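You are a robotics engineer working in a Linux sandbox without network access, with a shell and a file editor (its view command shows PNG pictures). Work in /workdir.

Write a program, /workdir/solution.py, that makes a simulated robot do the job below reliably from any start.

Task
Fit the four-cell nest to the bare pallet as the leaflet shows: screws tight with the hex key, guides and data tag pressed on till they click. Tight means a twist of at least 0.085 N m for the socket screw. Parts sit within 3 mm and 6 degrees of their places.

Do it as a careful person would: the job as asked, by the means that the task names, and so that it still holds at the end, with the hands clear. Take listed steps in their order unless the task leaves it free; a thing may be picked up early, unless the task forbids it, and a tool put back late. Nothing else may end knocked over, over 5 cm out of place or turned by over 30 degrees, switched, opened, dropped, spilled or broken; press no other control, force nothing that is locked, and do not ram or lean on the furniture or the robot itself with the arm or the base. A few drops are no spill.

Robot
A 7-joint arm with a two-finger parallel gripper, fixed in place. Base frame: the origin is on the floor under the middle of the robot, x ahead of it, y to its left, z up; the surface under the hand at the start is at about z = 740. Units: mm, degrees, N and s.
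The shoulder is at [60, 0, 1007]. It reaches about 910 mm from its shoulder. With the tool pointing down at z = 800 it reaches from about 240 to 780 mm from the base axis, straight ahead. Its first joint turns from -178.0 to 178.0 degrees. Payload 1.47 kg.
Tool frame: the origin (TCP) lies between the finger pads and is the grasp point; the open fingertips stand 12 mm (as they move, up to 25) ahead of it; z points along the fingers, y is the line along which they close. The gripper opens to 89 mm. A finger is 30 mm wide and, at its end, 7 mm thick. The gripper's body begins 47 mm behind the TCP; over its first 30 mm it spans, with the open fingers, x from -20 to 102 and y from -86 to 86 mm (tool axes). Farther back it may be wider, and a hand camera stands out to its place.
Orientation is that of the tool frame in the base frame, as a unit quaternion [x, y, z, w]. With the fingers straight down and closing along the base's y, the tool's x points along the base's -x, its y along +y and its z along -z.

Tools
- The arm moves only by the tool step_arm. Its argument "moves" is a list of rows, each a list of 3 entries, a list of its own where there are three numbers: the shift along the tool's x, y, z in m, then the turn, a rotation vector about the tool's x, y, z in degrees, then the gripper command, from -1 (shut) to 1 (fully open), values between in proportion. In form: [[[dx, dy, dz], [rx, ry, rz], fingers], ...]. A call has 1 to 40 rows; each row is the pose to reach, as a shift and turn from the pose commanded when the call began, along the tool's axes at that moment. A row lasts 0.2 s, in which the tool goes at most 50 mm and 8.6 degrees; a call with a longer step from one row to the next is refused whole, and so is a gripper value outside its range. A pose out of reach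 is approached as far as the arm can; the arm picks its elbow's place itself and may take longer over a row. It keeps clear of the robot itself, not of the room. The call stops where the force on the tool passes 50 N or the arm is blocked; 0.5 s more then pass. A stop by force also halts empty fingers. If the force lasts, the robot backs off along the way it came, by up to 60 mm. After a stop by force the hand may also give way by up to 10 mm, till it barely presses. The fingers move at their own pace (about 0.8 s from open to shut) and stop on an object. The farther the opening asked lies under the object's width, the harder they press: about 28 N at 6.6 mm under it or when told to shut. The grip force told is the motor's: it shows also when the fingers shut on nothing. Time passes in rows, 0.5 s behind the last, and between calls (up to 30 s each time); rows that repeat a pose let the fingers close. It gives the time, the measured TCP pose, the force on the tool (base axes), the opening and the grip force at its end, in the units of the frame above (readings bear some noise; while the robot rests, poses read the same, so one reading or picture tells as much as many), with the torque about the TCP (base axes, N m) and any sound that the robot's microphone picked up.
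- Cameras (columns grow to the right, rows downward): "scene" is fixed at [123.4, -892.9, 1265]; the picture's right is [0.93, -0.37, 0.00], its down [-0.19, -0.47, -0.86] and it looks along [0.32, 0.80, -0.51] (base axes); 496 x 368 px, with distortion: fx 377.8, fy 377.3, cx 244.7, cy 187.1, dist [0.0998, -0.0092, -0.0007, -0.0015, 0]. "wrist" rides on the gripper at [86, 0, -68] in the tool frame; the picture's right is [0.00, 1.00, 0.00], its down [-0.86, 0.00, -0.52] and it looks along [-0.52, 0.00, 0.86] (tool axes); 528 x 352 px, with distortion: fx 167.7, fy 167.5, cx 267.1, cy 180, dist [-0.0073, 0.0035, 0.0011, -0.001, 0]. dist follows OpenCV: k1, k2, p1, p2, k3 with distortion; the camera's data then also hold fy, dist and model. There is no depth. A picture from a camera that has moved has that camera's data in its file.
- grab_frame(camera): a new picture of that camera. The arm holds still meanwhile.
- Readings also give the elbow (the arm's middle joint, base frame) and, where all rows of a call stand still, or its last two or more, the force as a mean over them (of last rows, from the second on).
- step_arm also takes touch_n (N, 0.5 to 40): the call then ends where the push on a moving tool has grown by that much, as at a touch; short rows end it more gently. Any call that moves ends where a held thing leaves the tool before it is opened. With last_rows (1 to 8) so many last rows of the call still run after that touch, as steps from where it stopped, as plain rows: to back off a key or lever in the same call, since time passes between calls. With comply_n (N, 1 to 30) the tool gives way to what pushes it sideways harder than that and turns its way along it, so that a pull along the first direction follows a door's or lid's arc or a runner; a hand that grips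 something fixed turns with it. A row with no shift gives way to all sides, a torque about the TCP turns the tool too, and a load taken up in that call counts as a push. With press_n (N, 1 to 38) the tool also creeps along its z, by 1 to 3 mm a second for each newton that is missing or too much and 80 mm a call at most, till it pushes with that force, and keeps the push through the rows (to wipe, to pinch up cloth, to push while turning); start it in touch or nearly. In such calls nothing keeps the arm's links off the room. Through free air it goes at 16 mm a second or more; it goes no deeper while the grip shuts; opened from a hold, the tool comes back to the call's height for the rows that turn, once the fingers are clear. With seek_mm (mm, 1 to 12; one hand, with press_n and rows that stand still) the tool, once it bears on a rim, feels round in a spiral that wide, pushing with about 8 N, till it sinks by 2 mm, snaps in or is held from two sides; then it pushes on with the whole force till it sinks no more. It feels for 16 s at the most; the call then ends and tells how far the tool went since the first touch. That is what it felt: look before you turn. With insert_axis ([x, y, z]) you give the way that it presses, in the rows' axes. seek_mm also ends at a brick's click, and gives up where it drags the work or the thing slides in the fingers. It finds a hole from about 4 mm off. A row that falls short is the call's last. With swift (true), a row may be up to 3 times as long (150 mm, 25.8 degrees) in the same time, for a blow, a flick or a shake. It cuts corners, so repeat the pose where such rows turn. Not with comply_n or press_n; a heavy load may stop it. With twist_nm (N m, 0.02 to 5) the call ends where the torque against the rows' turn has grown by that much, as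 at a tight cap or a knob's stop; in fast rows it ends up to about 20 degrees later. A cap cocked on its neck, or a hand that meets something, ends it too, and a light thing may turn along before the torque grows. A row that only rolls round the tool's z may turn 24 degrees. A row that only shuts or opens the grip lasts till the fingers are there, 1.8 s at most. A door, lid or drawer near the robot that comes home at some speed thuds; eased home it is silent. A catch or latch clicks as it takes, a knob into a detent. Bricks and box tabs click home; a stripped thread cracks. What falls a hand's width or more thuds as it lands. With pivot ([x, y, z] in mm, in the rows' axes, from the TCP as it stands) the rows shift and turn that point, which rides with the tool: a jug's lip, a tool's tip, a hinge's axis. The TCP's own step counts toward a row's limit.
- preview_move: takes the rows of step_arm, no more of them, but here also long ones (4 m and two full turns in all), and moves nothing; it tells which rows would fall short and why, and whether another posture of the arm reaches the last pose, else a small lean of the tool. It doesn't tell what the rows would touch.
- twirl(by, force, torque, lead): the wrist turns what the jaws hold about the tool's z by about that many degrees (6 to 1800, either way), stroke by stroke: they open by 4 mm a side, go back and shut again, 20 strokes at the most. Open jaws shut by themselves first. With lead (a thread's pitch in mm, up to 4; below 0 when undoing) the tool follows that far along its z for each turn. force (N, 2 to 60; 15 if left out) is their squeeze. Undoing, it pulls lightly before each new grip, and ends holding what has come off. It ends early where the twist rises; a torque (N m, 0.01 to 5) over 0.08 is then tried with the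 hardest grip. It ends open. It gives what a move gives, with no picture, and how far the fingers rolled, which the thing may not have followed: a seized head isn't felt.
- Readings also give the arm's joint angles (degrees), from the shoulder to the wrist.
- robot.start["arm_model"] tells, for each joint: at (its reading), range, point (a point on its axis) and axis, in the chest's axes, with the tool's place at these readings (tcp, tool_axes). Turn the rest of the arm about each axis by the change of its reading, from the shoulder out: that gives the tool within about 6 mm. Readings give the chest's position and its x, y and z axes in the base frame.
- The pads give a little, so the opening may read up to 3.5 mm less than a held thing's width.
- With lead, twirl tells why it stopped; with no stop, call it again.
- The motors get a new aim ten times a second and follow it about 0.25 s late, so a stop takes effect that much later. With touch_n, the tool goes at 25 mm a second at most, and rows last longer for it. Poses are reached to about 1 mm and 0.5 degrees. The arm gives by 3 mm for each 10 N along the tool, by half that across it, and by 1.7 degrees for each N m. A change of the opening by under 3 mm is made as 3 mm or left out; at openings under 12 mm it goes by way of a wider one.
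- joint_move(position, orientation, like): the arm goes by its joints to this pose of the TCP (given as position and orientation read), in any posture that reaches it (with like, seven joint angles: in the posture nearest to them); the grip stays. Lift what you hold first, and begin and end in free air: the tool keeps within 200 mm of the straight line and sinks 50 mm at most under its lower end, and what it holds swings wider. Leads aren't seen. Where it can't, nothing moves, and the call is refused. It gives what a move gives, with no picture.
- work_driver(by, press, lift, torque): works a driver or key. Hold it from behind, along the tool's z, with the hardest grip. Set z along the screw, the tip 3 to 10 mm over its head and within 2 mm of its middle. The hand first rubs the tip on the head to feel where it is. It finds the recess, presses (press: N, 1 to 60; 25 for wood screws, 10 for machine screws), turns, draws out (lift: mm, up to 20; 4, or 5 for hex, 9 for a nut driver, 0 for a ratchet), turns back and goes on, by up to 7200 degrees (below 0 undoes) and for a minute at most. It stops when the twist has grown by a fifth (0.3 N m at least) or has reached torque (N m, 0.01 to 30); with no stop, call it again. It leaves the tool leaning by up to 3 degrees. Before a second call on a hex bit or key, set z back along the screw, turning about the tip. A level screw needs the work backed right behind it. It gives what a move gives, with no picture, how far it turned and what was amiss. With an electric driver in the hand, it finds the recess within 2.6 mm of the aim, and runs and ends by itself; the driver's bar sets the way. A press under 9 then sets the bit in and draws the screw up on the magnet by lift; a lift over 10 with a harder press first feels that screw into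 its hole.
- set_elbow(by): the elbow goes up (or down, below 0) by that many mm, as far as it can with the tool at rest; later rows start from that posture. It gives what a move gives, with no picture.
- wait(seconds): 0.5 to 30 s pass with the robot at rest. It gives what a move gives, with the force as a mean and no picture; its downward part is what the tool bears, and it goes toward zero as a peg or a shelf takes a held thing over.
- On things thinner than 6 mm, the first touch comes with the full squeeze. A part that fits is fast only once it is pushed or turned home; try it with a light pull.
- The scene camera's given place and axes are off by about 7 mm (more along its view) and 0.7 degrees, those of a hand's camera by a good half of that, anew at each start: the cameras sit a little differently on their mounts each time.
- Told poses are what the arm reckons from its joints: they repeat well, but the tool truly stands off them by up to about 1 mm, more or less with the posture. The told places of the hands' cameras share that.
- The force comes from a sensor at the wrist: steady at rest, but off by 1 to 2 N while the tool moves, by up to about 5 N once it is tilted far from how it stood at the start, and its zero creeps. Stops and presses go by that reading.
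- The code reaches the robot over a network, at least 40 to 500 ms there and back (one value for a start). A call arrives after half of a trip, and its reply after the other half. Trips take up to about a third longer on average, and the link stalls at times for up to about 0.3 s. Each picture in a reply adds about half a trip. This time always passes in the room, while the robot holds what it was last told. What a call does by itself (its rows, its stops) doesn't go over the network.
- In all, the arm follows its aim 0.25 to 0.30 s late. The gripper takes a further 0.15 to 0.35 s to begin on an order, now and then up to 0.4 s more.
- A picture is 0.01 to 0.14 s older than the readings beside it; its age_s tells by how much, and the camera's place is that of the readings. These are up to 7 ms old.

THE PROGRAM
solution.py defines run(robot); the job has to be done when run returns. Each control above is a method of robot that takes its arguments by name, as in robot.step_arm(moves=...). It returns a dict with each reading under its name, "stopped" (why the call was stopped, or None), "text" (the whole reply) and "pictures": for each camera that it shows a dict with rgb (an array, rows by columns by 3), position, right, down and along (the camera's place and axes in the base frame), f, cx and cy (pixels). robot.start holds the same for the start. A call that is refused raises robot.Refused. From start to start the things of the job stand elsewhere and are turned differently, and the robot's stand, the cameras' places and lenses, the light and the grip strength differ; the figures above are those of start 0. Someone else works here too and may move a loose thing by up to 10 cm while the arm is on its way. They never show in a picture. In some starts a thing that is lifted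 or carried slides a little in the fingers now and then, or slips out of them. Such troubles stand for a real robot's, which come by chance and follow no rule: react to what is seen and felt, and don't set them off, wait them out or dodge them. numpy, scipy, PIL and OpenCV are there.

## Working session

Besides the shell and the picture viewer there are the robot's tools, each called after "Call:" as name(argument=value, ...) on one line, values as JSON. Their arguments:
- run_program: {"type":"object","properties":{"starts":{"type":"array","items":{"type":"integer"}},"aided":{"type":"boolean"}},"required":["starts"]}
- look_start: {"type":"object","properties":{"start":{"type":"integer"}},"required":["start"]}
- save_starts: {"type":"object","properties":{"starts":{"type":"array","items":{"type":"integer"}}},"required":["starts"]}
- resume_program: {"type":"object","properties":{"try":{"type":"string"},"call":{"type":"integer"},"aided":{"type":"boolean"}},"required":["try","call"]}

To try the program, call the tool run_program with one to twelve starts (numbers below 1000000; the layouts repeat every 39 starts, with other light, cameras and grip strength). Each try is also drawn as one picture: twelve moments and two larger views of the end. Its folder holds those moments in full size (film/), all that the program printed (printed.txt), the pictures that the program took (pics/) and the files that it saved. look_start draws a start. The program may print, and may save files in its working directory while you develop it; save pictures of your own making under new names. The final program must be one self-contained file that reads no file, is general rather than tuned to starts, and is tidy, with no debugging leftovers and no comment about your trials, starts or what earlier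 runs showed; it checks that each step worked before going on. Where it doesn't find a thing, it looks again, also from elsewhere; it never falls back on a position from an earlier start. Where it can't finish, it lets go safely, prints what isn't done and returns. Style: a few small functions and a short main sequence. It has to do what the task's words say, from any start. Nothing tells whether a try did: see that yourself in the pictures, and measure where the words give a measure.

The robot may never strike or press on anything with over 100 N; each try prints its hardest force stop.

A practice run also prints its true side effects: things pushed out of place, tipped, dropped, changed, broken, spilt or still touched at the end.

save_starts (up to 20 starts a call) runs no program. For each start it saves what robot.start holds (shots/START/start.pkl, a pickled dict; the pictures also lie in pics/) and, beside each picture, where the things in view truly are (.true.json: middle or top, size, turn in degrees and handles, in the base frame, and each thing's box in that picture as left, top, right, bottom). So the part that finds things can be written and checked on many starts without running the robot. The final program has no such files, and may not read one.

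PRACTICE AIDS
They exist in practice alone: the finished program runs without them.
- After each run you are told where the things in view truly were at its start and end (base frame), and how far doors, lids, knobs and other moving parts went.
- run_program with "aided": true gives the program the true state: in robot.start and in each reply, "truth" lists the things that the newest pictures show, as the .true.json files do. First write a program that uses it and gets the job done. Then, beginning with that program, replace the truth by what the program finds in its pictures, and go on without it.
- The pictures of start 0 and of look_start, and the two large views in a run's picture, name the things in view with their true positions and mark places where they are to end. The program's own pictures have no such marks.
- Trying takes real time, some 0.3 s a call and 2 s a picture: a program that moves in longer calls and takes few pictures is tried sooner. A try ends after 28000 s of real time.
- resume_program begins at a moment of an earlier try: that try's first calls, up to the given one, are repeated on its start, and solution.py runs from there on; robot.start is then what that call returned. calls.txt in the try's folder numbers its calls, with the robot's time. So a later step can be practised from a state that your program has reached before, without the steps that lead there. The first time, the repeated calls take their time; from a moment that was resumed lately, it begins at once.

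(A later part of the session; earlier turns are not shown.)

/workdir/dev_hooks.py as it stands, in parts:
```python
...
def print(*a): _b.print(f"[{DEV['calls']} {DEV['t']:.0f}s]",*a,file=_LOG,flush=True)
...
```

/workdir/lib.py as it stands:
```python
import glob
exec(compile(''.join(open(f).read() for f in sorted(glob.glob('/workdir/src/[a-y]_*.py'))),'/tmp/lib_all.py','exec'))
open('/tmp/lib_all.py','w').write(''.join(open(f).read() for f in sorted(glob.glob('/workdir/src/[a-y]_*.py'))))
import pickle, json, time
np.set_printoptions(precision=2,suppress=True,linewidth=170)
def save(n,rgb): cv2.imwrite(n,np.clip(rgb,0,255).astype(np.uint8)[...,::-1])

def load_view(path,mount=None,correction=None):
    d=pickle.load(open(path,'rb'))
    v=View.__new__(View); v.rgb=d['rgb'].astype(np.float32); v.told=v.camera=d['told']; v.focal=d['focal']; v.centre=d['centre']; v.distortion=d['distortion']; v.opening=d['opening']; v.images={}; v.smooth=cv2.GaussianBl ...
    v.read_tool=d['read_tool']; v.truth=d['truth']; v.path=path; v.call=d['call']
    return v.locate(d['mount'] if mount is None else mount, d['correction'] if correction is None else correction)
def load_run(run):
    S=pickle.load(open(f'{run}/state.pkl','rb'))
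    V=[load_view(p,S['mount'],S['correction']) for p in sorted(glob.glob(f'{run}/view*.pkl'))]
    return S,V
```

Call:
run_program(starts=[0], aided=true)

```text
start 0: the program crashed; ended at 802 s after 412 calls; force stops 2, the hardest at 66 N; side effects: none; picture: runs/022_start0/film.png
truly, at the start (base frame, mm): nest rail middle [519.0, 174.0, 751.0], turned 4.0 degrees; stop post middle [311.0, -234.0, 756.0], turned 119.0 degrees; stop post middle [311.0, -291.0, 756.0], turned -89.0 degrees; nest rail middle [511.0, 317.0, 751.0], turned -4.0 degrees; stop post middle [657.0, -139.0, 756.0], turned 44.0 degrees; stop post middle [457.0, -456.0, 760.0], turned -85.0 degrees; coding peg middle [340.0, -381.0, 759.0], turned -109.0 degrees; side guide middle [317.0, 158.0, 749.0], turned -61.0 degrees; socket screw middle [729.0, -316.0, 744.0], turned 1.0 degrees; socket screw middle [492.0, -517.0, 748.0], turned -168.0 degrees; side guide middle [310.0, -96.0, 749.0], turned 179.0 degrees; socket screw middle [314.0, -510.0, 744.0], turned -126.0 degrees; socket screw middle [312.0, -329.0, 744.0], turned 171.0 degrees; data tag middle [321.0, 8.0, 748.0], turned 53.0 degrees; bare pallet middle [492.0, -95.0, 761.0], turned -90.0 degrees; leaflet middle [797.0, -40.0, 873.0], turned -93.0 degrees
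truly, at the end (base frame, mm): nest rail middle [447.0, -95.0, 781.0], turned -90.0 degrees; stop post middle [311.0, -234.0, 756.0], turned 119.0 degrees; stop post middle [311.0, -291.0, 756.0], turned -89.0 degrees; nest rail middle [537.0, -95.0, 781.0], turned -90.0 degrees; stop post middle [657.0, -139.0, 756.0], turned 44.0 degrees; stop post middle [457.0, -456.0, 760.0], turned -85.0 degrees; coding peg middle [340.0, -381.0, 759.0], turned -109.0 degrees; side guide middle [317.0, 158.0, 749.0], turned -61.0 degrees; socket screw middle [447.0, -203.0, 786.0], turned 32.0 degrees; socket screw middle [659.0, -255.0, 757.0], turned -157.0 degrees; side guide middle [310.0, -96.0, 749.0], turned 179.0 degrees; socket screw middle [537.0, -203.0, 786.0], turned -89.0 degrees; data tag middle [321.0, 8.0, 748.0], turned 53.0 degrees; bare pallet middle [492.0, -95.0, 761.0], turned -90.0 degrees; leaflet middle [796.0, -37.0, 873.0], turned -93.0 degrees; hex key middle [523.0, -486.0, 796.0], turned -178.0 degrees
Traceback (most recent call last):
  File "solution.py", line 1816, in run
    def run(robot): _run(Spy(robot))
                    ~~~~^^^^^^^^^^^^
  File "solution.py", line 1728, in run
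    do_job(job)
    ~~~~~~^^^^^
  File "solution.py", line 1733, in do_job
    job.fit(slot)
    ~~~~~~~^^^^^^
  File "solution.py", line 1793, in g
    r=f(self,*a,**k)
  File "solution.py", line 1671, in fit
    self.persist(self.advance, slot)
    ~~~~~~~~~~~~^^^^^^^^^^^^^^^^^^^^
  File "solution.py", line 1537, in persist
    raise Trouble('it did not work in many attempts')
<run_path>.Trouble: it did not work in many attempts
```

```bash
cd /workdir && cat runs/022_start0/log.txt
```

```text
[31 54s] set up [('rail', [-269.0, 27.0, -19.0], np.float64(1.0)), ('rail', [-412.0, 20.0, -19.0], np.float64(1.0)), ('x key', [390.0, 29.0, 26.0], np.float64(0.57)), ('guide', [1.0, -182.0, -21.0], np.float64(0.8)), ('guide', [-253.0, -175.0, -21.0], np.float64(0.75)), ('a tag', [-103.0, -171.0, -22.0], np.float64(0.83)), ('g peg', [286.0, -152.0, -11.0], np.float64(0.87)), (' post', [139.0, -181.0, -14.0], np.float64(0.88)), (' post', [361.0, -35.0, -10.0], np.float64(0.83)), (' post', [44.0, 165.0, -14.0], np.float64(0.82)), (' post', [196.0, -181.0, -14.0], np.float64(0.81)), ('screw', [235.0, -180.0, -26.0], np.float64(0.91)), ('screw', [221.0, 237.0, -26.0], np.float64(0.9)), ('screw', [415.0, -177.0, -26.0], np.float64(0.86)), ('screw', [422.0, -0.0, -22.0], np.float64(0.85))] MISSING {}
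[31 54s] === FIT rail [ 0. 45. 11.]
[35 75s] take rail [-411.   20.  -19.] m1.00 cost 1.2 w 28 43 tilts -8 -7 to [ 0. 45. 11.] view 15
[38 79s]     near 15 [-0.1 -0.3 -0.1] m1.00
[40 84s]     felt None
[42 87s]    width 28.0
[44 89s]     hold rail true-est [ 0.36  0.02 -0.4 ] tilt 0 0.1 yaw -90.0 -90.1
[44 89s]     inhand fit 16 [-0.5  0.3  0.3] [ 0.   0.2 -0.1] 0.83 toolz [-0.   -0.13 -0.99]
[47 93s]     felt None
[49 97s]     pressed (8,) {} [ 0.3  0.  -0.4] [-2.8 -0.1  6.5]
[52 101s]     near 17 [ 0.  -0.1  0.2] m1.00
[52 101s]     DONE rail true-est [ 0.37 -0.26 -0.14] tilt 0 0.0 yaw -90.0 -90.0
[52 101s] === FIT rail [  0. -45.  11.]
[57 108s] take rail [-268.   27.  -19.] m1.00 cost 1.2 w 28 43 tilts 7 7 to [  0. -45.  11.] view 20
[61 115s]     near 20 [-0.1 -0.1 -0.1] m1.00
[63 119s]     felt None
[65 123s]    width 28.0
[68 126s]     hold rail true-est [ 0.37 -0.1  -0.3 ] tilt 0 0.2 yaw -90.0 -89.9
[68 126s]     inhand fit 21 [-0.6  0.1 -0. ] [ 0.  -0.1 -0.1] 0.83 toolz [ 0.    0.13 -0.99]
[71 131s]     felt None
[73 135s]     pressed (8,) {} [ 0.5 -0.3 -0.2] [-3.2  0.7  5.8]
[76 138s]     near 22 [0.2 0.2 0.1] m1.00
[76 138s]     DONE rail true-est [ 0.37 -0.19 -0.14] tilt 0 0.0 yaw -90.0 -90.0
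[76 138s] === FIT screw [108.  45.  16.]
[81 151s] take screw [ 415. -178.  -26.] m0.87 cost 3.9 w 10 25 tilts 18 -68 to [108.  45.  31.] view 25
[84 156s]     near 25 [-0.4 -0.  -0. ] m0.89
[86 161s]     felt -1.0
[89 165s]      step_arm {} [327.6, -514.2, 814.7] F [-0.2, 0.1, -0.2] w 0.0 ['stopped in row 3: the held thing left the tool']
[89 165s] trying again: it slipped out of the fingers
[89 165s] LOOK FOR {'screw': 1} view 26
[95 173s]    still missing {}
[99 184s] take screw [ 416. -174.  -26.] m0.82 cost 3.9 w 10 25 tilts 18 -68 to [108.  45.  31.] view 31
[102 189s]     near 31 [-0.6  0.1 -0. ] m0.89
[104 194s]     felt -0.9
[107 198s]    width 9.7
[111 204s]     hold screw true-est [ 0.49  0.11 -0.82] tilt 1 0.2 yaw -90.0 74.8
[111 204s]     inhand fit 32 [ 0.4  0.5 -1.2] [ 0.8 -1.6 -0. ] 0.8 toolz [ 0.24  0.89 -0.39]
[114 208s]     felt None
[116 212s]     pressed (8,) {} [ 0.1  0.  -0.9] [-1.8  0.7  7.1]
[119 215s]     near 33 [ 0.5  0.3 -0. ] m0.85
[119 215s]     DONE screw true-est [ 0.29 -0.26 -0.14] tilt 0 0.0 yaw -89.0 -90.0
[119 215s] === FIT screw [-108.   45.   16.]
[124 226s] take screw [ 234. -180.  -26.] m0.87 cost 3.9 w 10 25 tilts 33 -53 to [-108.   45.   31.] view 36
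[128 232s]     near 36 [-0.1  0.9 -0. ] m0.89
[130 237s]     felt -0.8
[133 241s]    width 9.7
[136 246s]     hold screw true-est [ 0.3   0.26 -0.7 ] tilt 1 0.2 yaw 119.0 -75.0
[136 246s]     inhand fit 37 [-0.3 -0.3 -0.3] [ 0.3 -1.5  0.1] 0.7 toolz [ 0.21 -0.77 -0.61]
[139 251s]     felt None
[141 254s]     pressed (8,) {} [-0.1  0.1 -0.2] [-3.4  0.1  6.8]
[144 258s]     near 38 [ 0.1 -0.3 -0. ] m0.87
[144 258s]     DONE screw true-est [ 0.45 -0.26 -0.14] tilt 0 0.0 yaw 121.0 -90.0
[144 258s] === FIT screw [108. -45.  16.]
[150 270s] SHOVE screw [423.  -0. -22.] [  0. -39.   0.] False 0 0
[154 280s]     felt -1.5
[161 292s] SHOVE screw [418. -10. -22.] [27.  0.  0.] False 0 -55
[165 302s]     felt -1.2
[168 307s] another viewpoint is needed: there is no clear way
[168 307s] another viewpoint is needed: there is no clear way
[168 307s] another viewpoint is needed: there is no clear way
[168 307s] trying again: there is no viewpoint
[175 320s] take screw [441. -12. -26.] m0.90 cost 5.7 w 34 41 tilts 0 0 to [-165.   70.    4.] view 45
[178 328s]     near 45 [ 0.5  0.2 -0. ] m0.86
[180 333s]     felt -1.3
[183 337s]    width 34.0
[185 340s]      joint_move {} [510.2, -464.8, 853.5] F [9.1, 28.8, 1.4] w 34.0 ['stopped: the force on the tool passed its limit at 55 N (the readings are from after the stop)']
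[185 340s] trying again: the arm stopped: the force on the tool passed its limit at 55 N (the readings are from after the stop); the commanded pose is now the measured one
[186 341s]      joint_move {} [512.5, -463.6, 853.7] F [-1.7, 5.7, 1.8] w 34.0 ['stopped: the force on the tool passed its limit at 66 N (the readings are from after the stop)']
[186 341s] while recovering: the arm stopped: the force on the tool passed its limit at 66 N (the readings are from after the stop); the commanded pose is now the measured one
[191 348s] SHOVE screw [222. 237. -26.] [-28. -69.   0.] False 0 -25
[196 361s]     felt 1.8
[203 376s] take screw [197. 180. -26.] m0.89 cost 4.8 w 34 41 tilts 0 0 to [-290.   50.  -26.] view 50
[207 387s]     near 50 [ 0.  -0.1 -0. ] m0.88
[209 392s]     felt -1.1
[212 396s]    width 34.0
[214 399s]      joint_move {} [571.8, 160.6, 820.6] F [-1.6, 3.3, -1.2] w 0.0 ['stopped: the held thing left the tool']
[214 399s] trying again: it slipped out of the fingers
[214 399s] LOOK FOR {'screw': 1} view 51
[220 406s]    still missing {'screw': 1}
[228 428s] SHOVE screw [200. 165. -13.] [-39.   0.   0.] False 0 0
[232 438s]     felt -1.1
[240 454s] LOOK FOR {'screw': 1} view 60
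[246 462s]    still missing {}
[246 462s] trying again: it is no longer where it was seen
[255 486s] take screw [-297.  129.  -26.] m0.87 cost 4.6 w 10 25 tilts 18 -68 to [108. -45.  31.] view 67
[258 493s]     near 67 [-0.2 -0.3 -0. ] m0.88
[260 498s]     felt -0.8
[263 502s]    width 9.7
[266 508s]     hold screw true-est [ 0.3   0.13 -0.96] tilt 0 0.2 yaw 32.0 75.0
[266 508s]     inhand fit 68 [ 0.5  0.5 -1.1] [ 0.4 -1.2 -0.1] 0.81 toolz [ 0.24  0.89 -0.38]
[269 512s]     felt None
[271 515s]     pressed (8,) {} [ 0.1 -0.2 -0.5] [-2.7 -0.3  7.8]
[274 519s]     near 69 [ 0.4  0.3 -0. ] m0.85
[274 519s]     DONE screw true-est [ 0.29 -0.19 -0.14] tilt 0 0.0 yaw 32.0 -90.0
[274 519s] === FIT screw [-108.  -45.   16.]
[280 530s] SHOVE screw [161. 165. -13.] [-39.   0.   0.] False 0 0
[284 540s]     felt -1.2
[292 553s] SHOVE screw [127. 158. -13.] [39.  0.  0.] False 0 0
[296 566s]     felt -1.2
[304 579s] SHOVE screw [160. 165. -13.] [-39.   0.   0.] False 0 0
[308 591s]     felt -1.3
[316 605s] SHOVE screw [127. 158. -13.] [-39.   0.   0.] False 0 0
[320 617s]     felt -1.1
[328 628s] SHOVE screw [ 94. 151. -13.] [36. 15.  0.] False 0 0
[332 636s]     felt 24.8
[332 636s] trying again: something is in the way of the fingers
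[338 644s] SHOVE screw [ 94. 151. -13.] [36. 15.  0.] False 0 0
[343 654s]     felt -1.4
[351 668s] SHOVE screw [131. 167. -13.] [39.  0.  0.] False 0 0
[355 679s]     felt -1.5
[363 693s] SHOVE screw [164. 174. -13.] [-36. -15.   0.] False 0 0
[366 703s]     felt 25.0
[366 703s] trying again: something is in the way of the fingers
[372 714s] SHOVE screw [164. 174. -13.] [-19. -20.   0.] False 0 0
[376 725s]     felt 25.0
[376 725s] trying again: something is in the way of the fingers
[382 735s] SHOVE screw [164. 174. -13.] [-36. -15.   0.] False 0 0
[385 744s]     felt 24.8
[385 744s] trying again: something is in the way of the fingers
[391 755s] SHOVE screw [164. 174. -13.] [-36. -15.   0.] False 0 0
[395 767s]     felt -1.2
[404 782s] SHOVE screw [127. 159. -13.] [39.  0.  0.] False 0 0
[409 796s]     felt -1.3
```

View /workdir/runs/022_start0/film.png

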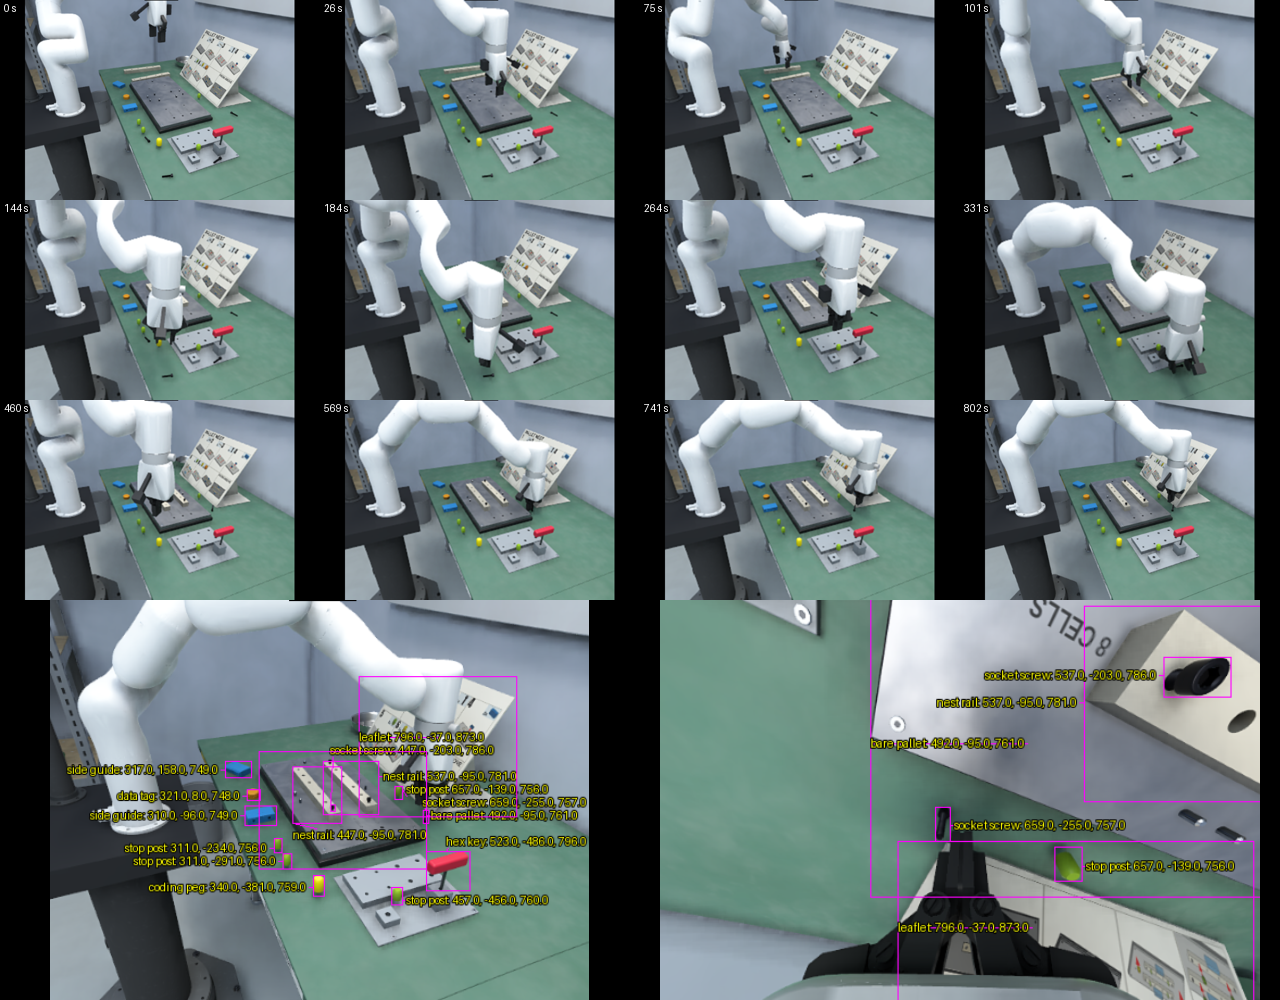

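```bash
cd /workdir && cat vw.py | head -30; python3 vw.py runs/022_start0 "39 40 41 42 43 44 45 46 47" 3 0.8; python3 - <<'E'
import pickle,glob
last=None
for f in sorted(glob.glob('/workdir/runs/022_start0/view*.pkl')):
    d=pickle.load(open(f,'rb'))
    for t in d['truth']:
        if t['name'] in('hex key','leaflet'):
            k=(t['name'],t['centre'],t['yaw'],t['tilt'])
            last=last or {}
            if last.get(t['name'])!=k: print(f[-7:],d['call'],k); last[t['name']]=k
E
```

```text
import sys
from lib import *
def sheet(ims,cols,name='v/a.png',scale=1):
    ims=[np.asarray(i,np.float32) for i in ims]
    while len(ims)%cols: ims.append(ims[0]*0)
    M=np.vstack([np.hstack(ims[i:i+cols]) for i in range(0,len(ims),cols)])
    if scale!=1: M=cv2.resize(M,None,fx=scale,fy=scale,interpolation=cv2.INTER_CUBIC if scale>1 else cv2.INTER_AREA)
    save(name,M)
if __name__=='__main__':
    P=sorted(glob.glob(sys.argv[1]+'/view*.pkl'))
    idx=eval(sys.argv[2]) if len(sys.argv)>2 else range(len(P))
    ims=[]
    for i in idx:
        im=load_view(P[i]).rgb.copy(); cv2.putText(im,str(i%len(P)),(4,16),0,0.55,(255,0,0),2); ims.append(im)
    sheet(ims,int(sys.argv[3]) if len(sys.argv)>3 else 3,scale=float(sys.argv[4]) if len(sys.argv)>4 else 1)
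000.pkl 1 ('leaflet', [797.0, -40.0, 873.0], -93.0, 0)
001.pkl 8 ('hex key', [522.0, -485.0, 796.0], 0.0, 0)
043.pkl 172 ('hex key', [524.0, -484.0, 796.0], 0.0, 3)
046.pkl 188 ('hex key', [523.0, -486.0, 796.0], -178.0, 2)
049.pkl 203 ('leaflet', [796.0, -37.0, 873.0], -93.0, 0)Traceback (most recent call last):
  File "/workdir/vw.py", line 11, in <module>
    idx=eval(sys.argv[2]) if len(sys.argv)>2 else range(len(P))
        ~~~~^^^^^^^^^^^^^
  File "<string>", line 1
    39 40 41 42 43 44 45 46 47
       ^^
SyntaxError: invalid syntax
```

View /workdir/v/a.png

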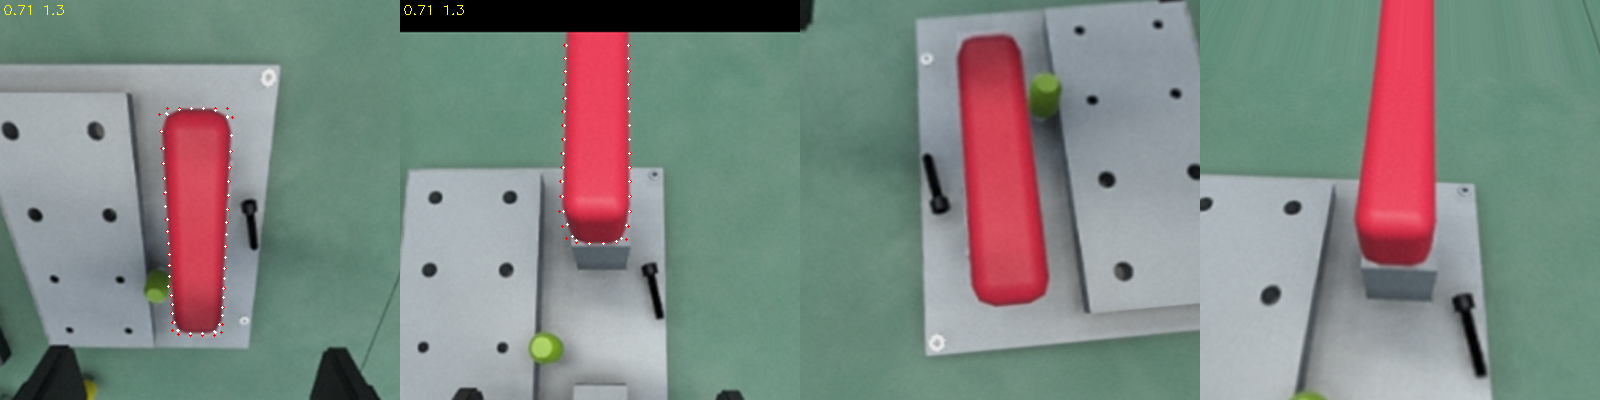

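```bash
cd /workdir && python3 vw.py runs/022_start0 "range(39,48)" 3 0.8; sed -n 160,190p runs/022_start0/calls.txt | tr '\n' ';'
```

```text
160 291.5 s joint_move;161 291.8 s grab_frame;162 295.9 s joint_move;163 297.6 s step_arm;164 300.2 s step_arm;165 302.4 s step_arm;166 303.4 s step_arm;167 305.4 s step_arm;168 306.9 s step_arm;169 310.7 s step_arm;170 313.4 s joint_move;171 315.6 s joint_move;172 315.8 s grab_frame;173 319.0 s joint_move;174 320.1 s joint_move;175 320.4 s grab_frame;176 326.3 s joint_move;177 327.9 s step_arm;178 328.2 s grab_frame;179 330.9 s step_arm;180 333.0 s step_arm;181 334.0 s step_arm;182 335.6 s step_arm;183 336.9 s step_arm;184 338.1 s joint_move;185 339.5 s joint_move;186 340.7 s joint_move;187 343.4 s joint_move;188 343.6 s grab_frame;189 347.1 s joint_move;190 348.3 s joint_move;
```

View /workdir/v/a.png

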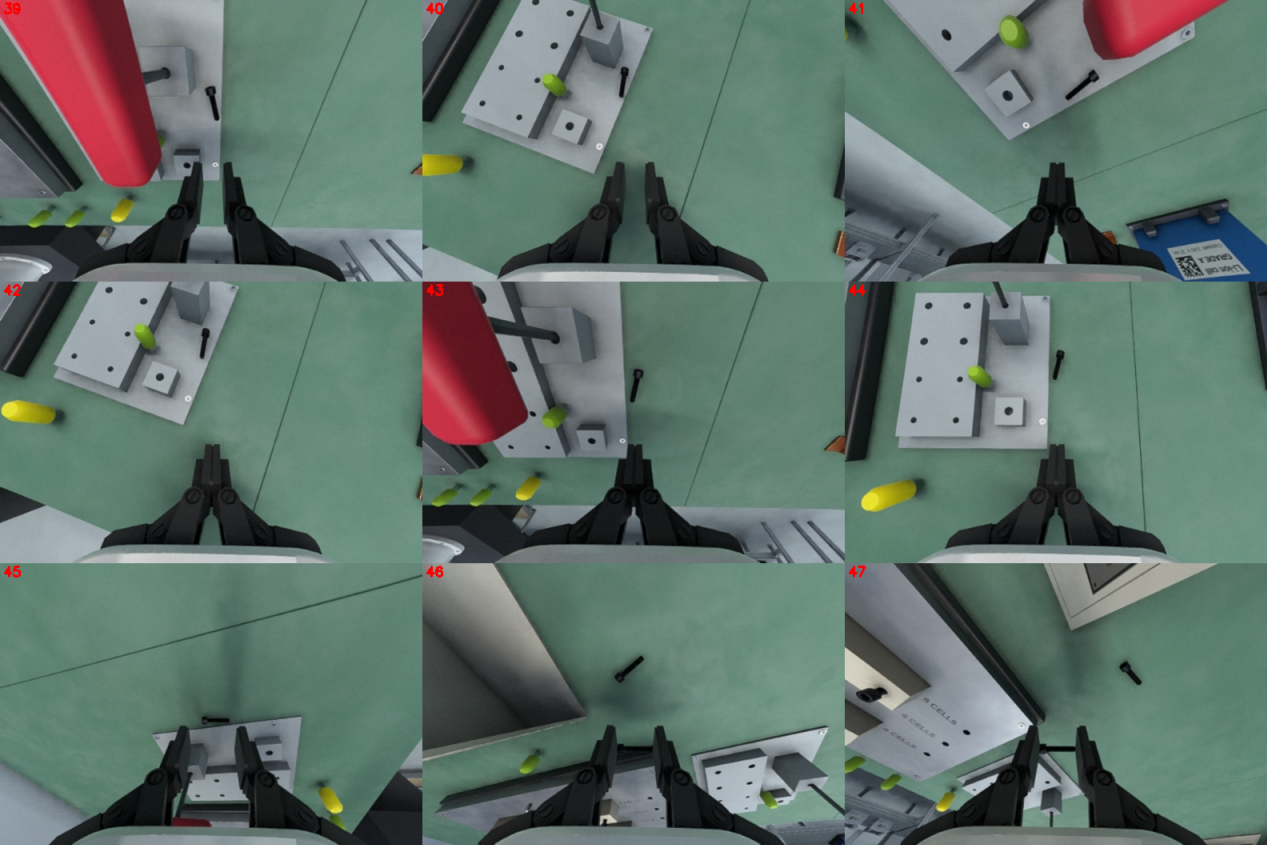

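```bash
cd /workdir && wc -l src/*.py && cat build.sh
```

```text
  153 src/a_geometry.py
  127 src/b_models.py
   64 src/c_kinematics.py
  157 src/d_camera.py
  193 src/e_finding.py
  153 src/f_arm.py
  179 src/g_station.py
  212 src/h_planning.py
  118 src/i_stock.py
  135 src/j_handling.py
  233 src/k_job.py
   13 src/z_main.py
 1737 total
#!/bin/bash
# build.sh [exp file]  -> dev build ; build.sh final -> clean build
cd /workdir
if [ "$1" = final ]; then cat src/[a-z]_*.py > solution.py
else cat src/[a-z]_*.py dev_hooks.py $@ > solution.py; fi
python3 -m py_compile solution.py && wc -l solution.py
```

```bash
cd /workdir && cat src/a_geometry.py src/b_models.py src/c_kinematics.py
```

```text
"""Fit the four-cell nest to the bare pallet.

The hand camera is calibrated on the pallet's holes and finds the loose parts. Each part is
grasped so that one turn of the hand brings it to its place; where that is not possible it is
first laid down in a better pose. Lengths are in mm, angles in degrees, poses are 4 x 4 matrices
in the robot's base frame.
"""
import itertools
from dataclasses import dataclass, field

import cv2
import numpy as np
from scipy.optimize import least_squares
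from scipy.spatial.transform import Rotation

X, Y, Z = np.eye(3)


class Trouble(Exception):
    """A step did not work; it may be tried again."""


# ---------------------------------------------------------------- geometry

def pose(place=(0, 0, 0), axes=None):
    T = np.eye(4)
    T[:3, 3] = place
    if axes is not None:
        T[:3, :3] = axes
    return T


def turn(rotvec):
    return pose(axes=Rotation.from_rotvec(rotvec, degrees=True).as_matrix())


def nudged(T, step):
    """T shifted by step[:3] and turned about its own origin by step[3:], in base axes."""
    return pose(T[:3, 3] + step[:3], turn(step[3:6])[:3, :3] @ T[:3, :3])


def raised(T, height):
    return pose((0, 0, height)) @ T


def apply(T, points):
    return np.asarray(points, float) @ T[:3, :3].T + T[:3, 3]


def inverse(T):
    return np.linalg.inv(T)


def unit(v):
    return v / np.linalg.norm(v, axis=-1, keepdims=True)


def distance(a, b):
    return np.linalg.norm(np.subtract(a, b), axis=-1)


def heading(v):
    return np.degrees(np.arctan2(v[..., 1], v[..., 0]))


def angle_between(a, b):
    return np.degrees(np.arccos(np.clip(np.sum(a * b, axis=-1), -1, 1)))


def wrapped(angle):
    return (angle + 180) % 360 - 180


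def rotation_between(A, B):
    """The rotation vector, in A's axes, that turns pose A's axes into pose B's."""
    return Rotation.from_matrix(A[:3, :3].T @ B[:3, :3]).as_rotvec(degrees=True)


def tool_axes(side, tilt=0.0):
    """Fingers down, the camera towards the heading `side`, leaning towards the camera by `tilt`."""
    return turn(Z * side) @ pose(axes=np.diag([1.0, -1.0, -1.0])) @ turn(-Y * tilt)


@dataclass
class Boxes:
    """Oriented boxes: poses (..., n, 4, 4) and half sizes (n, 3)."""
    poses: np.ndarray
    halves: np.ndarray

    @staticmethod
    def of(*extents):
        """From (x0, x1, y0, y1, z0, z1) extents."""
        limits = np.array(extents, float).reshape(-1, 3, 2)
        poses = np.array([pose(middle) for middle in limits.mean(2)]).reshape(-1, 4, 4)
        return Boxes(poses, np.abs(limits[..., 1] - limits[..., 0]) / 2)

    def __add__(self, other):
        return Boxes(np.concatenate([self.poses, other.poses]), np.concatenate([self.halves, other.halves]))

    def at(self, T):
        return Boxes(T[..., None, :, :] @ self.poses, self.halves)

    def grown(self, by):
        return Boxes(self.poses, self.halves + by)

    def above(self, height):
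        """Those of the boxes that stand higher."""
        higher = self.poses[:, 2, 3] + np.sum(np.abs(self.poses[:, 2, :3]) * self.halves, 1) > height
        return Boxes(self.poses[higher], self.halves[higher])

    def gap(self, fixed, enough=30.0):
        """Clearance to the fixed boxes, by separating axes, for each leading index of the poses."""
        lead, count = self.poses.shape[:-3], len(self.halves)
        if len(self.poses) > 150 and lead:
            return np.concatenate([Boxes(self.poses[i:i + 150], self.halves).gap(fixed, enough)
                                   for i in range(0, len(self.poses), 150)])
        poses = self.poses.reshape(-1, 4, 4)
        halves = np.tile(self.halves, (len(poses) // count, 1))
        offsets = np.einsum('abj,bjk->abk', poses[:, None, :3, 3] - fixed.poses[:, :3, 3], fixed.poses[:, :3, :3])
        outside = np.linalg.norm(np.maximum(np.abs(offsets) - fixed.halves, 0), axis=2)
        a, b = np.nonzero(outside - np.linalg.norm(halves, axis=1)[:, None] < enough)
        R = fixed.poses[b, :3, :3].transpose(0, 2, 1) @ poses[a, :3, :3]
        t, ha, hb, Q = offsets[a, b], halves[a], fixed.halves[b], np.abs(R)
        gaps = np.maximum((np.abs(t) - hb - np.einsum('nij,nj->ni', Q, ha)).max(1),
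                          (np.abs(np.einsum('ni,nij->nj', t, R)) - ha - np.einsum('ni,nij->nj', hb, Q)).max(1))
        for i, j in itertools.product(range(3), repeat=2):
            k, l, m, n = (i + 1) % 3, (i + 2) % 3, (j + 1) % 3, (j + 2) % 3
            apart = (np.abs(t[:, l] * R[:, k, j] - t[:, k] * R[:, l, j]) - hb[:, k] * Q[:, l, j]
                     - hb[:, l] * Q[:, k, j] - ha[:, m] * Q[:, i, n] - ha[:, n] * Q[:, i, m])
            norm = np.sqrt(np.maximum(1 - R[:, i, j] ** 2, 1e-9))
            gaps = np.where(norm > 0.05, np.maximum(gaps, apart / norm), gaps)
        least = np.full(len(poses) // count, enough)
        np.minimum.at(least, a // count, gaps)
        return least.reshape(lead)

    def top(self, points):
        """The height of the highest box under each point; the boxes are taken as level."""
        heights = np.full(points.shape[:-1], -np.inf)
        for T, half in zip(self.poses, self.halves):
            inside = (np.abs((points - T[:3, 3])[..., :2] @ T[:2, :2]) <= half[:2]).all(-1)
            heights[inside] = np.maximum(heights[inside], T[2, 3] + half[2])
        return heights

    def ray_hits(self, eye, ends):
        """For each ray from eye to an end: the fraction of its length at which it meets a box."""
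        start = np.einsum('bj,bjk->bk', eye - self.poses[:, :3, 3], self.poses[:, :3, :3])
        way = np.einsum('nj,bjk->nbk', ends - eye, self.poses[:, :3, :3])
        way = np.where(np.abs(way) < 1e-9, 1e-9, way)
        one, other = (-self.halves - start) / way, (self.halves - start) / way
        enter, leave = np.minimum(one, other).max(2), np.maximum(one, other).min(2)
        return np.where((enter < leave) & (enter > 0), enter, np.inf).min(1, initial=np.inf)


# ---------------------------------------------------------------- the hand

FULL_OPENING = 88.9
PAD_HALF_WIDTH = 15.2


def fingertip(opening):
    """How far the fingertips stand ahead of the TCP; they swing on 55 mm links."""
    return np.sqrt(55.0 ** 2 - (opening / 2 - 9) ** 2) - 29.9


def finger_boxes(narrow, wide=None):
    """The room that the fingers take while they move between two openings."""
    wide = narrow if wide is None else wide
    tip = max(fingertip(narrow), fingertip(wide))
    back = min(fingertip(narrow), fingertip(wide))
    extents = []
    for s in (-1, 1):
        extents += [(-PAD_HALF_WIDTH, PAD_HALF_WIDTH, s * narrow / 2, s * (wide / 2 + 7), back - 40, tip),
                    (-11, 11, s * narrow / 2, s * (wide / 2 + 13), back - 40, tip - 8),
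                    (-15, 15, s * narrow / 2, s * (wide / 2 + 22), back - 55, tip - 38),
                    (-8, 8, s * 20, s * (wide / 2 + 43), -100, tip - 50)]
    return Boxes.of(*extents)


PALM = Boxes.of((-23, 23, -52, 52, -75, -46), (-31, 31, -52, 52, -115, -75))
HAND_BODY = (PALM + Boxes.of((-39, 39, -52, 52, -150, -115), (-50, 50, -50, 50, -290, -150),
                             (-57, -30, -22, 22, -118, -79))
             + Boxes.of((-13, 13, -20, 20, -13, 13), (-70, 0, -8, 8, -7, 7)).at(pose((89, 0, -80)) @ turn(-Y * 31)))


def hand_boxes(narrow, wide=None):
    return finger_boxes(narrow, wide) + HAND_BODY


# ---------------------------------------------------------------- the station

# Pallet frame: origin in the middle of its top, x towards the coding holes, the 4 CELLS hole at -y.
BENCH_TOP = 740.0
PALLET_HEIGHT = 30.0
RAIL_HEIGHT = 22.0
SCREW_HOLES = [(108, 45), (-108, 45), (108, -45), (-108, -45)]
POST_HOLES = [(71, 45), (-71, 45), (71, -45), (-71, -45)]
RAIL_PLACES = [(0, 45), (0, -45)]
GUIDE_PLACES = [(0, 85.5), (0, -85.5)]
FOUR_CELL_HOLE = (180, -40)
TAG_STUD = (-180, 0)
PALLET_DOTS = np.array([(x, y, 0, 3) for x, y in SCREW_HOLES] + [(180, y, 0, 4) for y in (-40, 0, 40)], float)
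PALLET_BODY = Boxes.of((-219, 219, -120, 120, -30, 0), (-223, 223, -124, 124, -30, -14))
PALLET_PINS = Boxes.of(*[(x - r, x + r, y - r, y + r, 0, top) for x, y, r, top in
                         [(x, y, 4, 12) for x in (-30, 30) for _, y in RAIL_PLACES]
                         + [(x, y, 3, 10) for x in (-18, 18) for _, y in GUIDE_PLACES] + [(*TAG_STUD, 4, 8)]])

# Rack frame: origin on the bench under the key's stand, axes like the pallet's.
RACK_DOTS = np.array([(x, y, 18, r) for x in (-100, -55) for y, r in ((25, 4.2), (-20, 4.2), (-65, 3.1), (-110, 3.1))]
                     + [(0, -100, 18, 4.2)], float)
RACK_BODY = Boxes.of((-130, 40, -140, 60, 0, 4), (-118, -37, -128, 43, 0, 18),
                     (-15, 15, -115, -85, 0, 18), (-15, 15, -15, 15, 0, 34))
KEY_STAND = pose((0, 0, 56)) @ turn(Z * 90)


# Leaflet frame: origin in the middle of the board's lower edge, y backwards.
LEAFLET_BOXES = (Boxes.of((-213, 213, -3, 8, 0, 300)).at(turn(-X * 26.8))
                 + Boxes.of((-213, 213, 0, 196, 0, 6), (-213, 213, 70, 196, 0, 130)))


# ---------------------------------------------------------------- the parts

def block(*profile):
    """The corners of a body with the given (half length, half width, z) sections."""
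    return np.array([(s * x, t * y, z) for x, y, z in profile for s in (-1, 1) for t in (-1, 1)], float)


def turned(*profile):
    """Points on a round body with the given (radius, z) corners."""
    angles = np.radians(np.arange(0, 360, 15))
    return np.array([(r * np.cos(a), r * np.sin(a), z) for r, z in profile for a in angles])


@dataclass(eq=False)
class Kind:
    """A kind of part. Its frame has the origin in the middle, and z up when it is fitted."""
    name: str
    solids: list            # convex pieces
    shown: int              # so many of the pieces have the kind's colour
    hues: tuple             # None for black
    mix: tuple              # weights of red, green and blue that make it stand out
    rests: list             # turns that lay it down stably
    seat: float             # the middle's height over the face that it is fitted on
    is_round: bool = True

    def __post_init__(self):
        self.points = np.vstack(self.solids)
        self.boxes = Boxes.of(*[np.c_[s.min(0), s.max(0)].ravel() for s in self.solids])
        self.size = np.ptp(self.points, axis=0).max()
        self.rests = [raised(T, -apply(T, self.points)[:, 2].min()) for T in map(turn, self.rests)]


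UPRIGHT, LYING, ON_END, INVERTED = 0 * X, 90 * X, 90 * Y, 180 * X
RAIL = Kind('rail', [block((122, 14, -11), (122, 14, 11))], 1, None, (1, 0, 0), [UPRIGHT, LYING], 11, False)
GUIDE = Kind('side guide', [block((32, 9, -20), (32, 9, 16), (28.3, 5.3, 20))], 1, (97, 112), (-1, 0, 1), [UPRIGHT, LYING, ON_END], 20, False)
TAG = Kind('data tag', [turned((15.5, -8), (16, -7), (16, 6.5), (14.5, 8))], 1, (11, 22), (1, 0, -1), [UPRIGHT, LYING], 8)
PEG = Kind('coding peg', [turned((10, -7), (10, 15), (7.3, 19)), turned((4, -19), (4, -7))], 1, (23, 33), (0, 1, -1),
           [UPRIGHT, LYING, INVERTED], 7)
POST = Kind('stop post', [turned((7.3, -5.5), (8, -4.5), (8, 11.3), (5.7, 16)), turned((4, -16), (4, -6))], 1, (34, 52), (0, 1, -1),
            [UPRIGHT, LYING, INVERTED], 6)
SCREW = Kind('screw', [turned((5, 11), (5, 17)), turned((2.4, -17), (3, -16), (3, 11))], 2, None, (-0.3, -0.4, -0.3),
             [85.5 * X, INVERTED], -11)
KEY = Kind('hex key', [block((32, 6.5, 34), (35.5, 8.8, 37), (35.5, 8.8, 49), (32, 6.5, 52)), turned((2.8, -52), (2.8, 34))], 1, (166, 184), (1, -1, 0),
           [UPRIGHT, 86 * X], 52, False)
RAIL_DOTS = np.array([(s * x, 0, 11, r) for s in (-1, 1) for x, r in ((108, 3.3), (71, 4), (30, 4))], float)


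@dataclass(eq=False)
class Part:
    kind: Kind
    pose: np.ndarray
    match: float = 1.0      # how well the pictures agree with it, from 0 to 1

    @property
    def place(self):
        return self.pose[:3, 3]

    def boxes(self):
        return self.kind.boxes.at(self.pose)


# ---------------------------------------------------------------- kinematics

class Kinematics:
    """The arm's model, for many postures at once."""

    def __init__(self, start):
        model = start['arm_model']
        chest = pose(start['chest position'], np.array(start['chest axes']).T)
        self.zero = np.array(model['at'])
        self.limits = np.array(model['range']) + [4, -4]
        self.points = apply(chest, model['point'])
        self.axes = unit(np.array(model['axis']) @ chest[:3, :3].T)
        self.tool = chest @ pose(model['tcp'], Rotation.from_matrix(np.array(model['tool_axes']).T).as_matrix())
        self.shoulder = self.points[1]

    def forward(self, q):
        """Tool poses, and a point on and the direction of each joint's axis."""
        T = np.tile(np.eye(4), (len(q), 1, 1))
        points, axes = [], []
        for i, (point, axis) in enumerate(zip(self.points, self.axes)):
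            points.append(T[:, :3, :3] @ point + T[:, :3, 3])
            axes.append(T[:, :3, :3] @ axis)
            K = np.cross(np.eye(3), axis)
            angle = np.radians(q[:, i] - self.zero[i])[:, None, None]
            step = np.tile(np.eye(4), (len(q), 1, 1))
            step[:, :3, :3] += np.sin(angle) * K + (1 - np.cos(angle)) * (K @ K)
            step[:, :3, 3] = point - step[:, :3, :3] @ point
            T = T @ step
        return T @ self.tool, np.stack(points, 1), np.stack(axes, 1)

    def solve(self, goals, seeds=None):
        """Elbow-up postures for the goals, and their strain; it is infinite where out of reach."""
        goals = np.reshape(goals, (-1, 4, 4))
        if seeds is None:
            bearing = heading(goals[:, :3, 3] - 200 * goals[:, :3, 2] - self.shoulder)
            seeds = np.tile([0.0, 10, 0, 110, 0, 60, 0], (len(goals), 1))
            seeds[:, 0], seeds[:, 6] = bearing, wrapped(bearing - heading(goals[:, :3, 1]) - 90)
        q = np.array(np.broadcast_to(seeds, (len(goals), 7)))
        for step in range(24):
            tool, points, axes = self.forward(q)
            spin = Rotation.from_matrix(goals[:, :3, :3] @ tool[:, :3, :3].transpose(0, 2, 1)).as_rotvec()
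            error = np.hstack([goals[:, :3, 3] - tool[:, :3, 3], 250 * spin])
            J = np.concatenate([np.cross(axes, tool[:, None, :3, 3] - points), 250 * axes], 2).transpose(0, 2, 1)
            wish = -np.radians(q) * [0, 0, 0.3, 0, 0.05, 0, 0] * (step < 16)
            missing = error - np.einsum('nij,nj->ni', J, wish)
            damped = J @ J.transpose(0, 2, 1) + 100 * np.eye(6)
            change = wish + np.einsum('nij,ni->nj', J, np.linalg.solve(damped, missing[..., None])[..., 0])
            q += np.degrees(change / np.maximum(1, np.abs(change).max(1, keepdims=True) / 0.4))
            q[:, :6] = np.clip(q[:, :6], *self.limits[:6].T)
        q[:, 6] = wrapped(q[:, 6])
        room = np.minimum(q - self.limits[:, 0], self.limits[:, 1] - q).min(1)
        stretch = distance(points[:, 5], self.shoulder)
        strain = np.maximum(0, 1 - room / 20) + np.maximum(0, (stretch - 590) / 40) + np.maximum(0, 1 - np.abs(q[:, 5]) / 15)
        return q, np.where((np.linalg.norm(error, axis=1) < 1) & (room >= 0) & (stretch < 641), strain, np.inf)

    def wrist_boxes(self, q):
        """Cubes round the wrist and the forearm."""
        points = self.forward(q)[1]
        poses = np.tile(np.eye(4), (len(q), 2, 1, 1))
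        poses[:, 0, :3, 3] = points[:, 5]
        poses[:, 1, :3, 3] = 0.65 * points[:, 5] + 0.35 * points[:, 3]
        return Boxes(poses, np.full((2, 3), 55.0))
```

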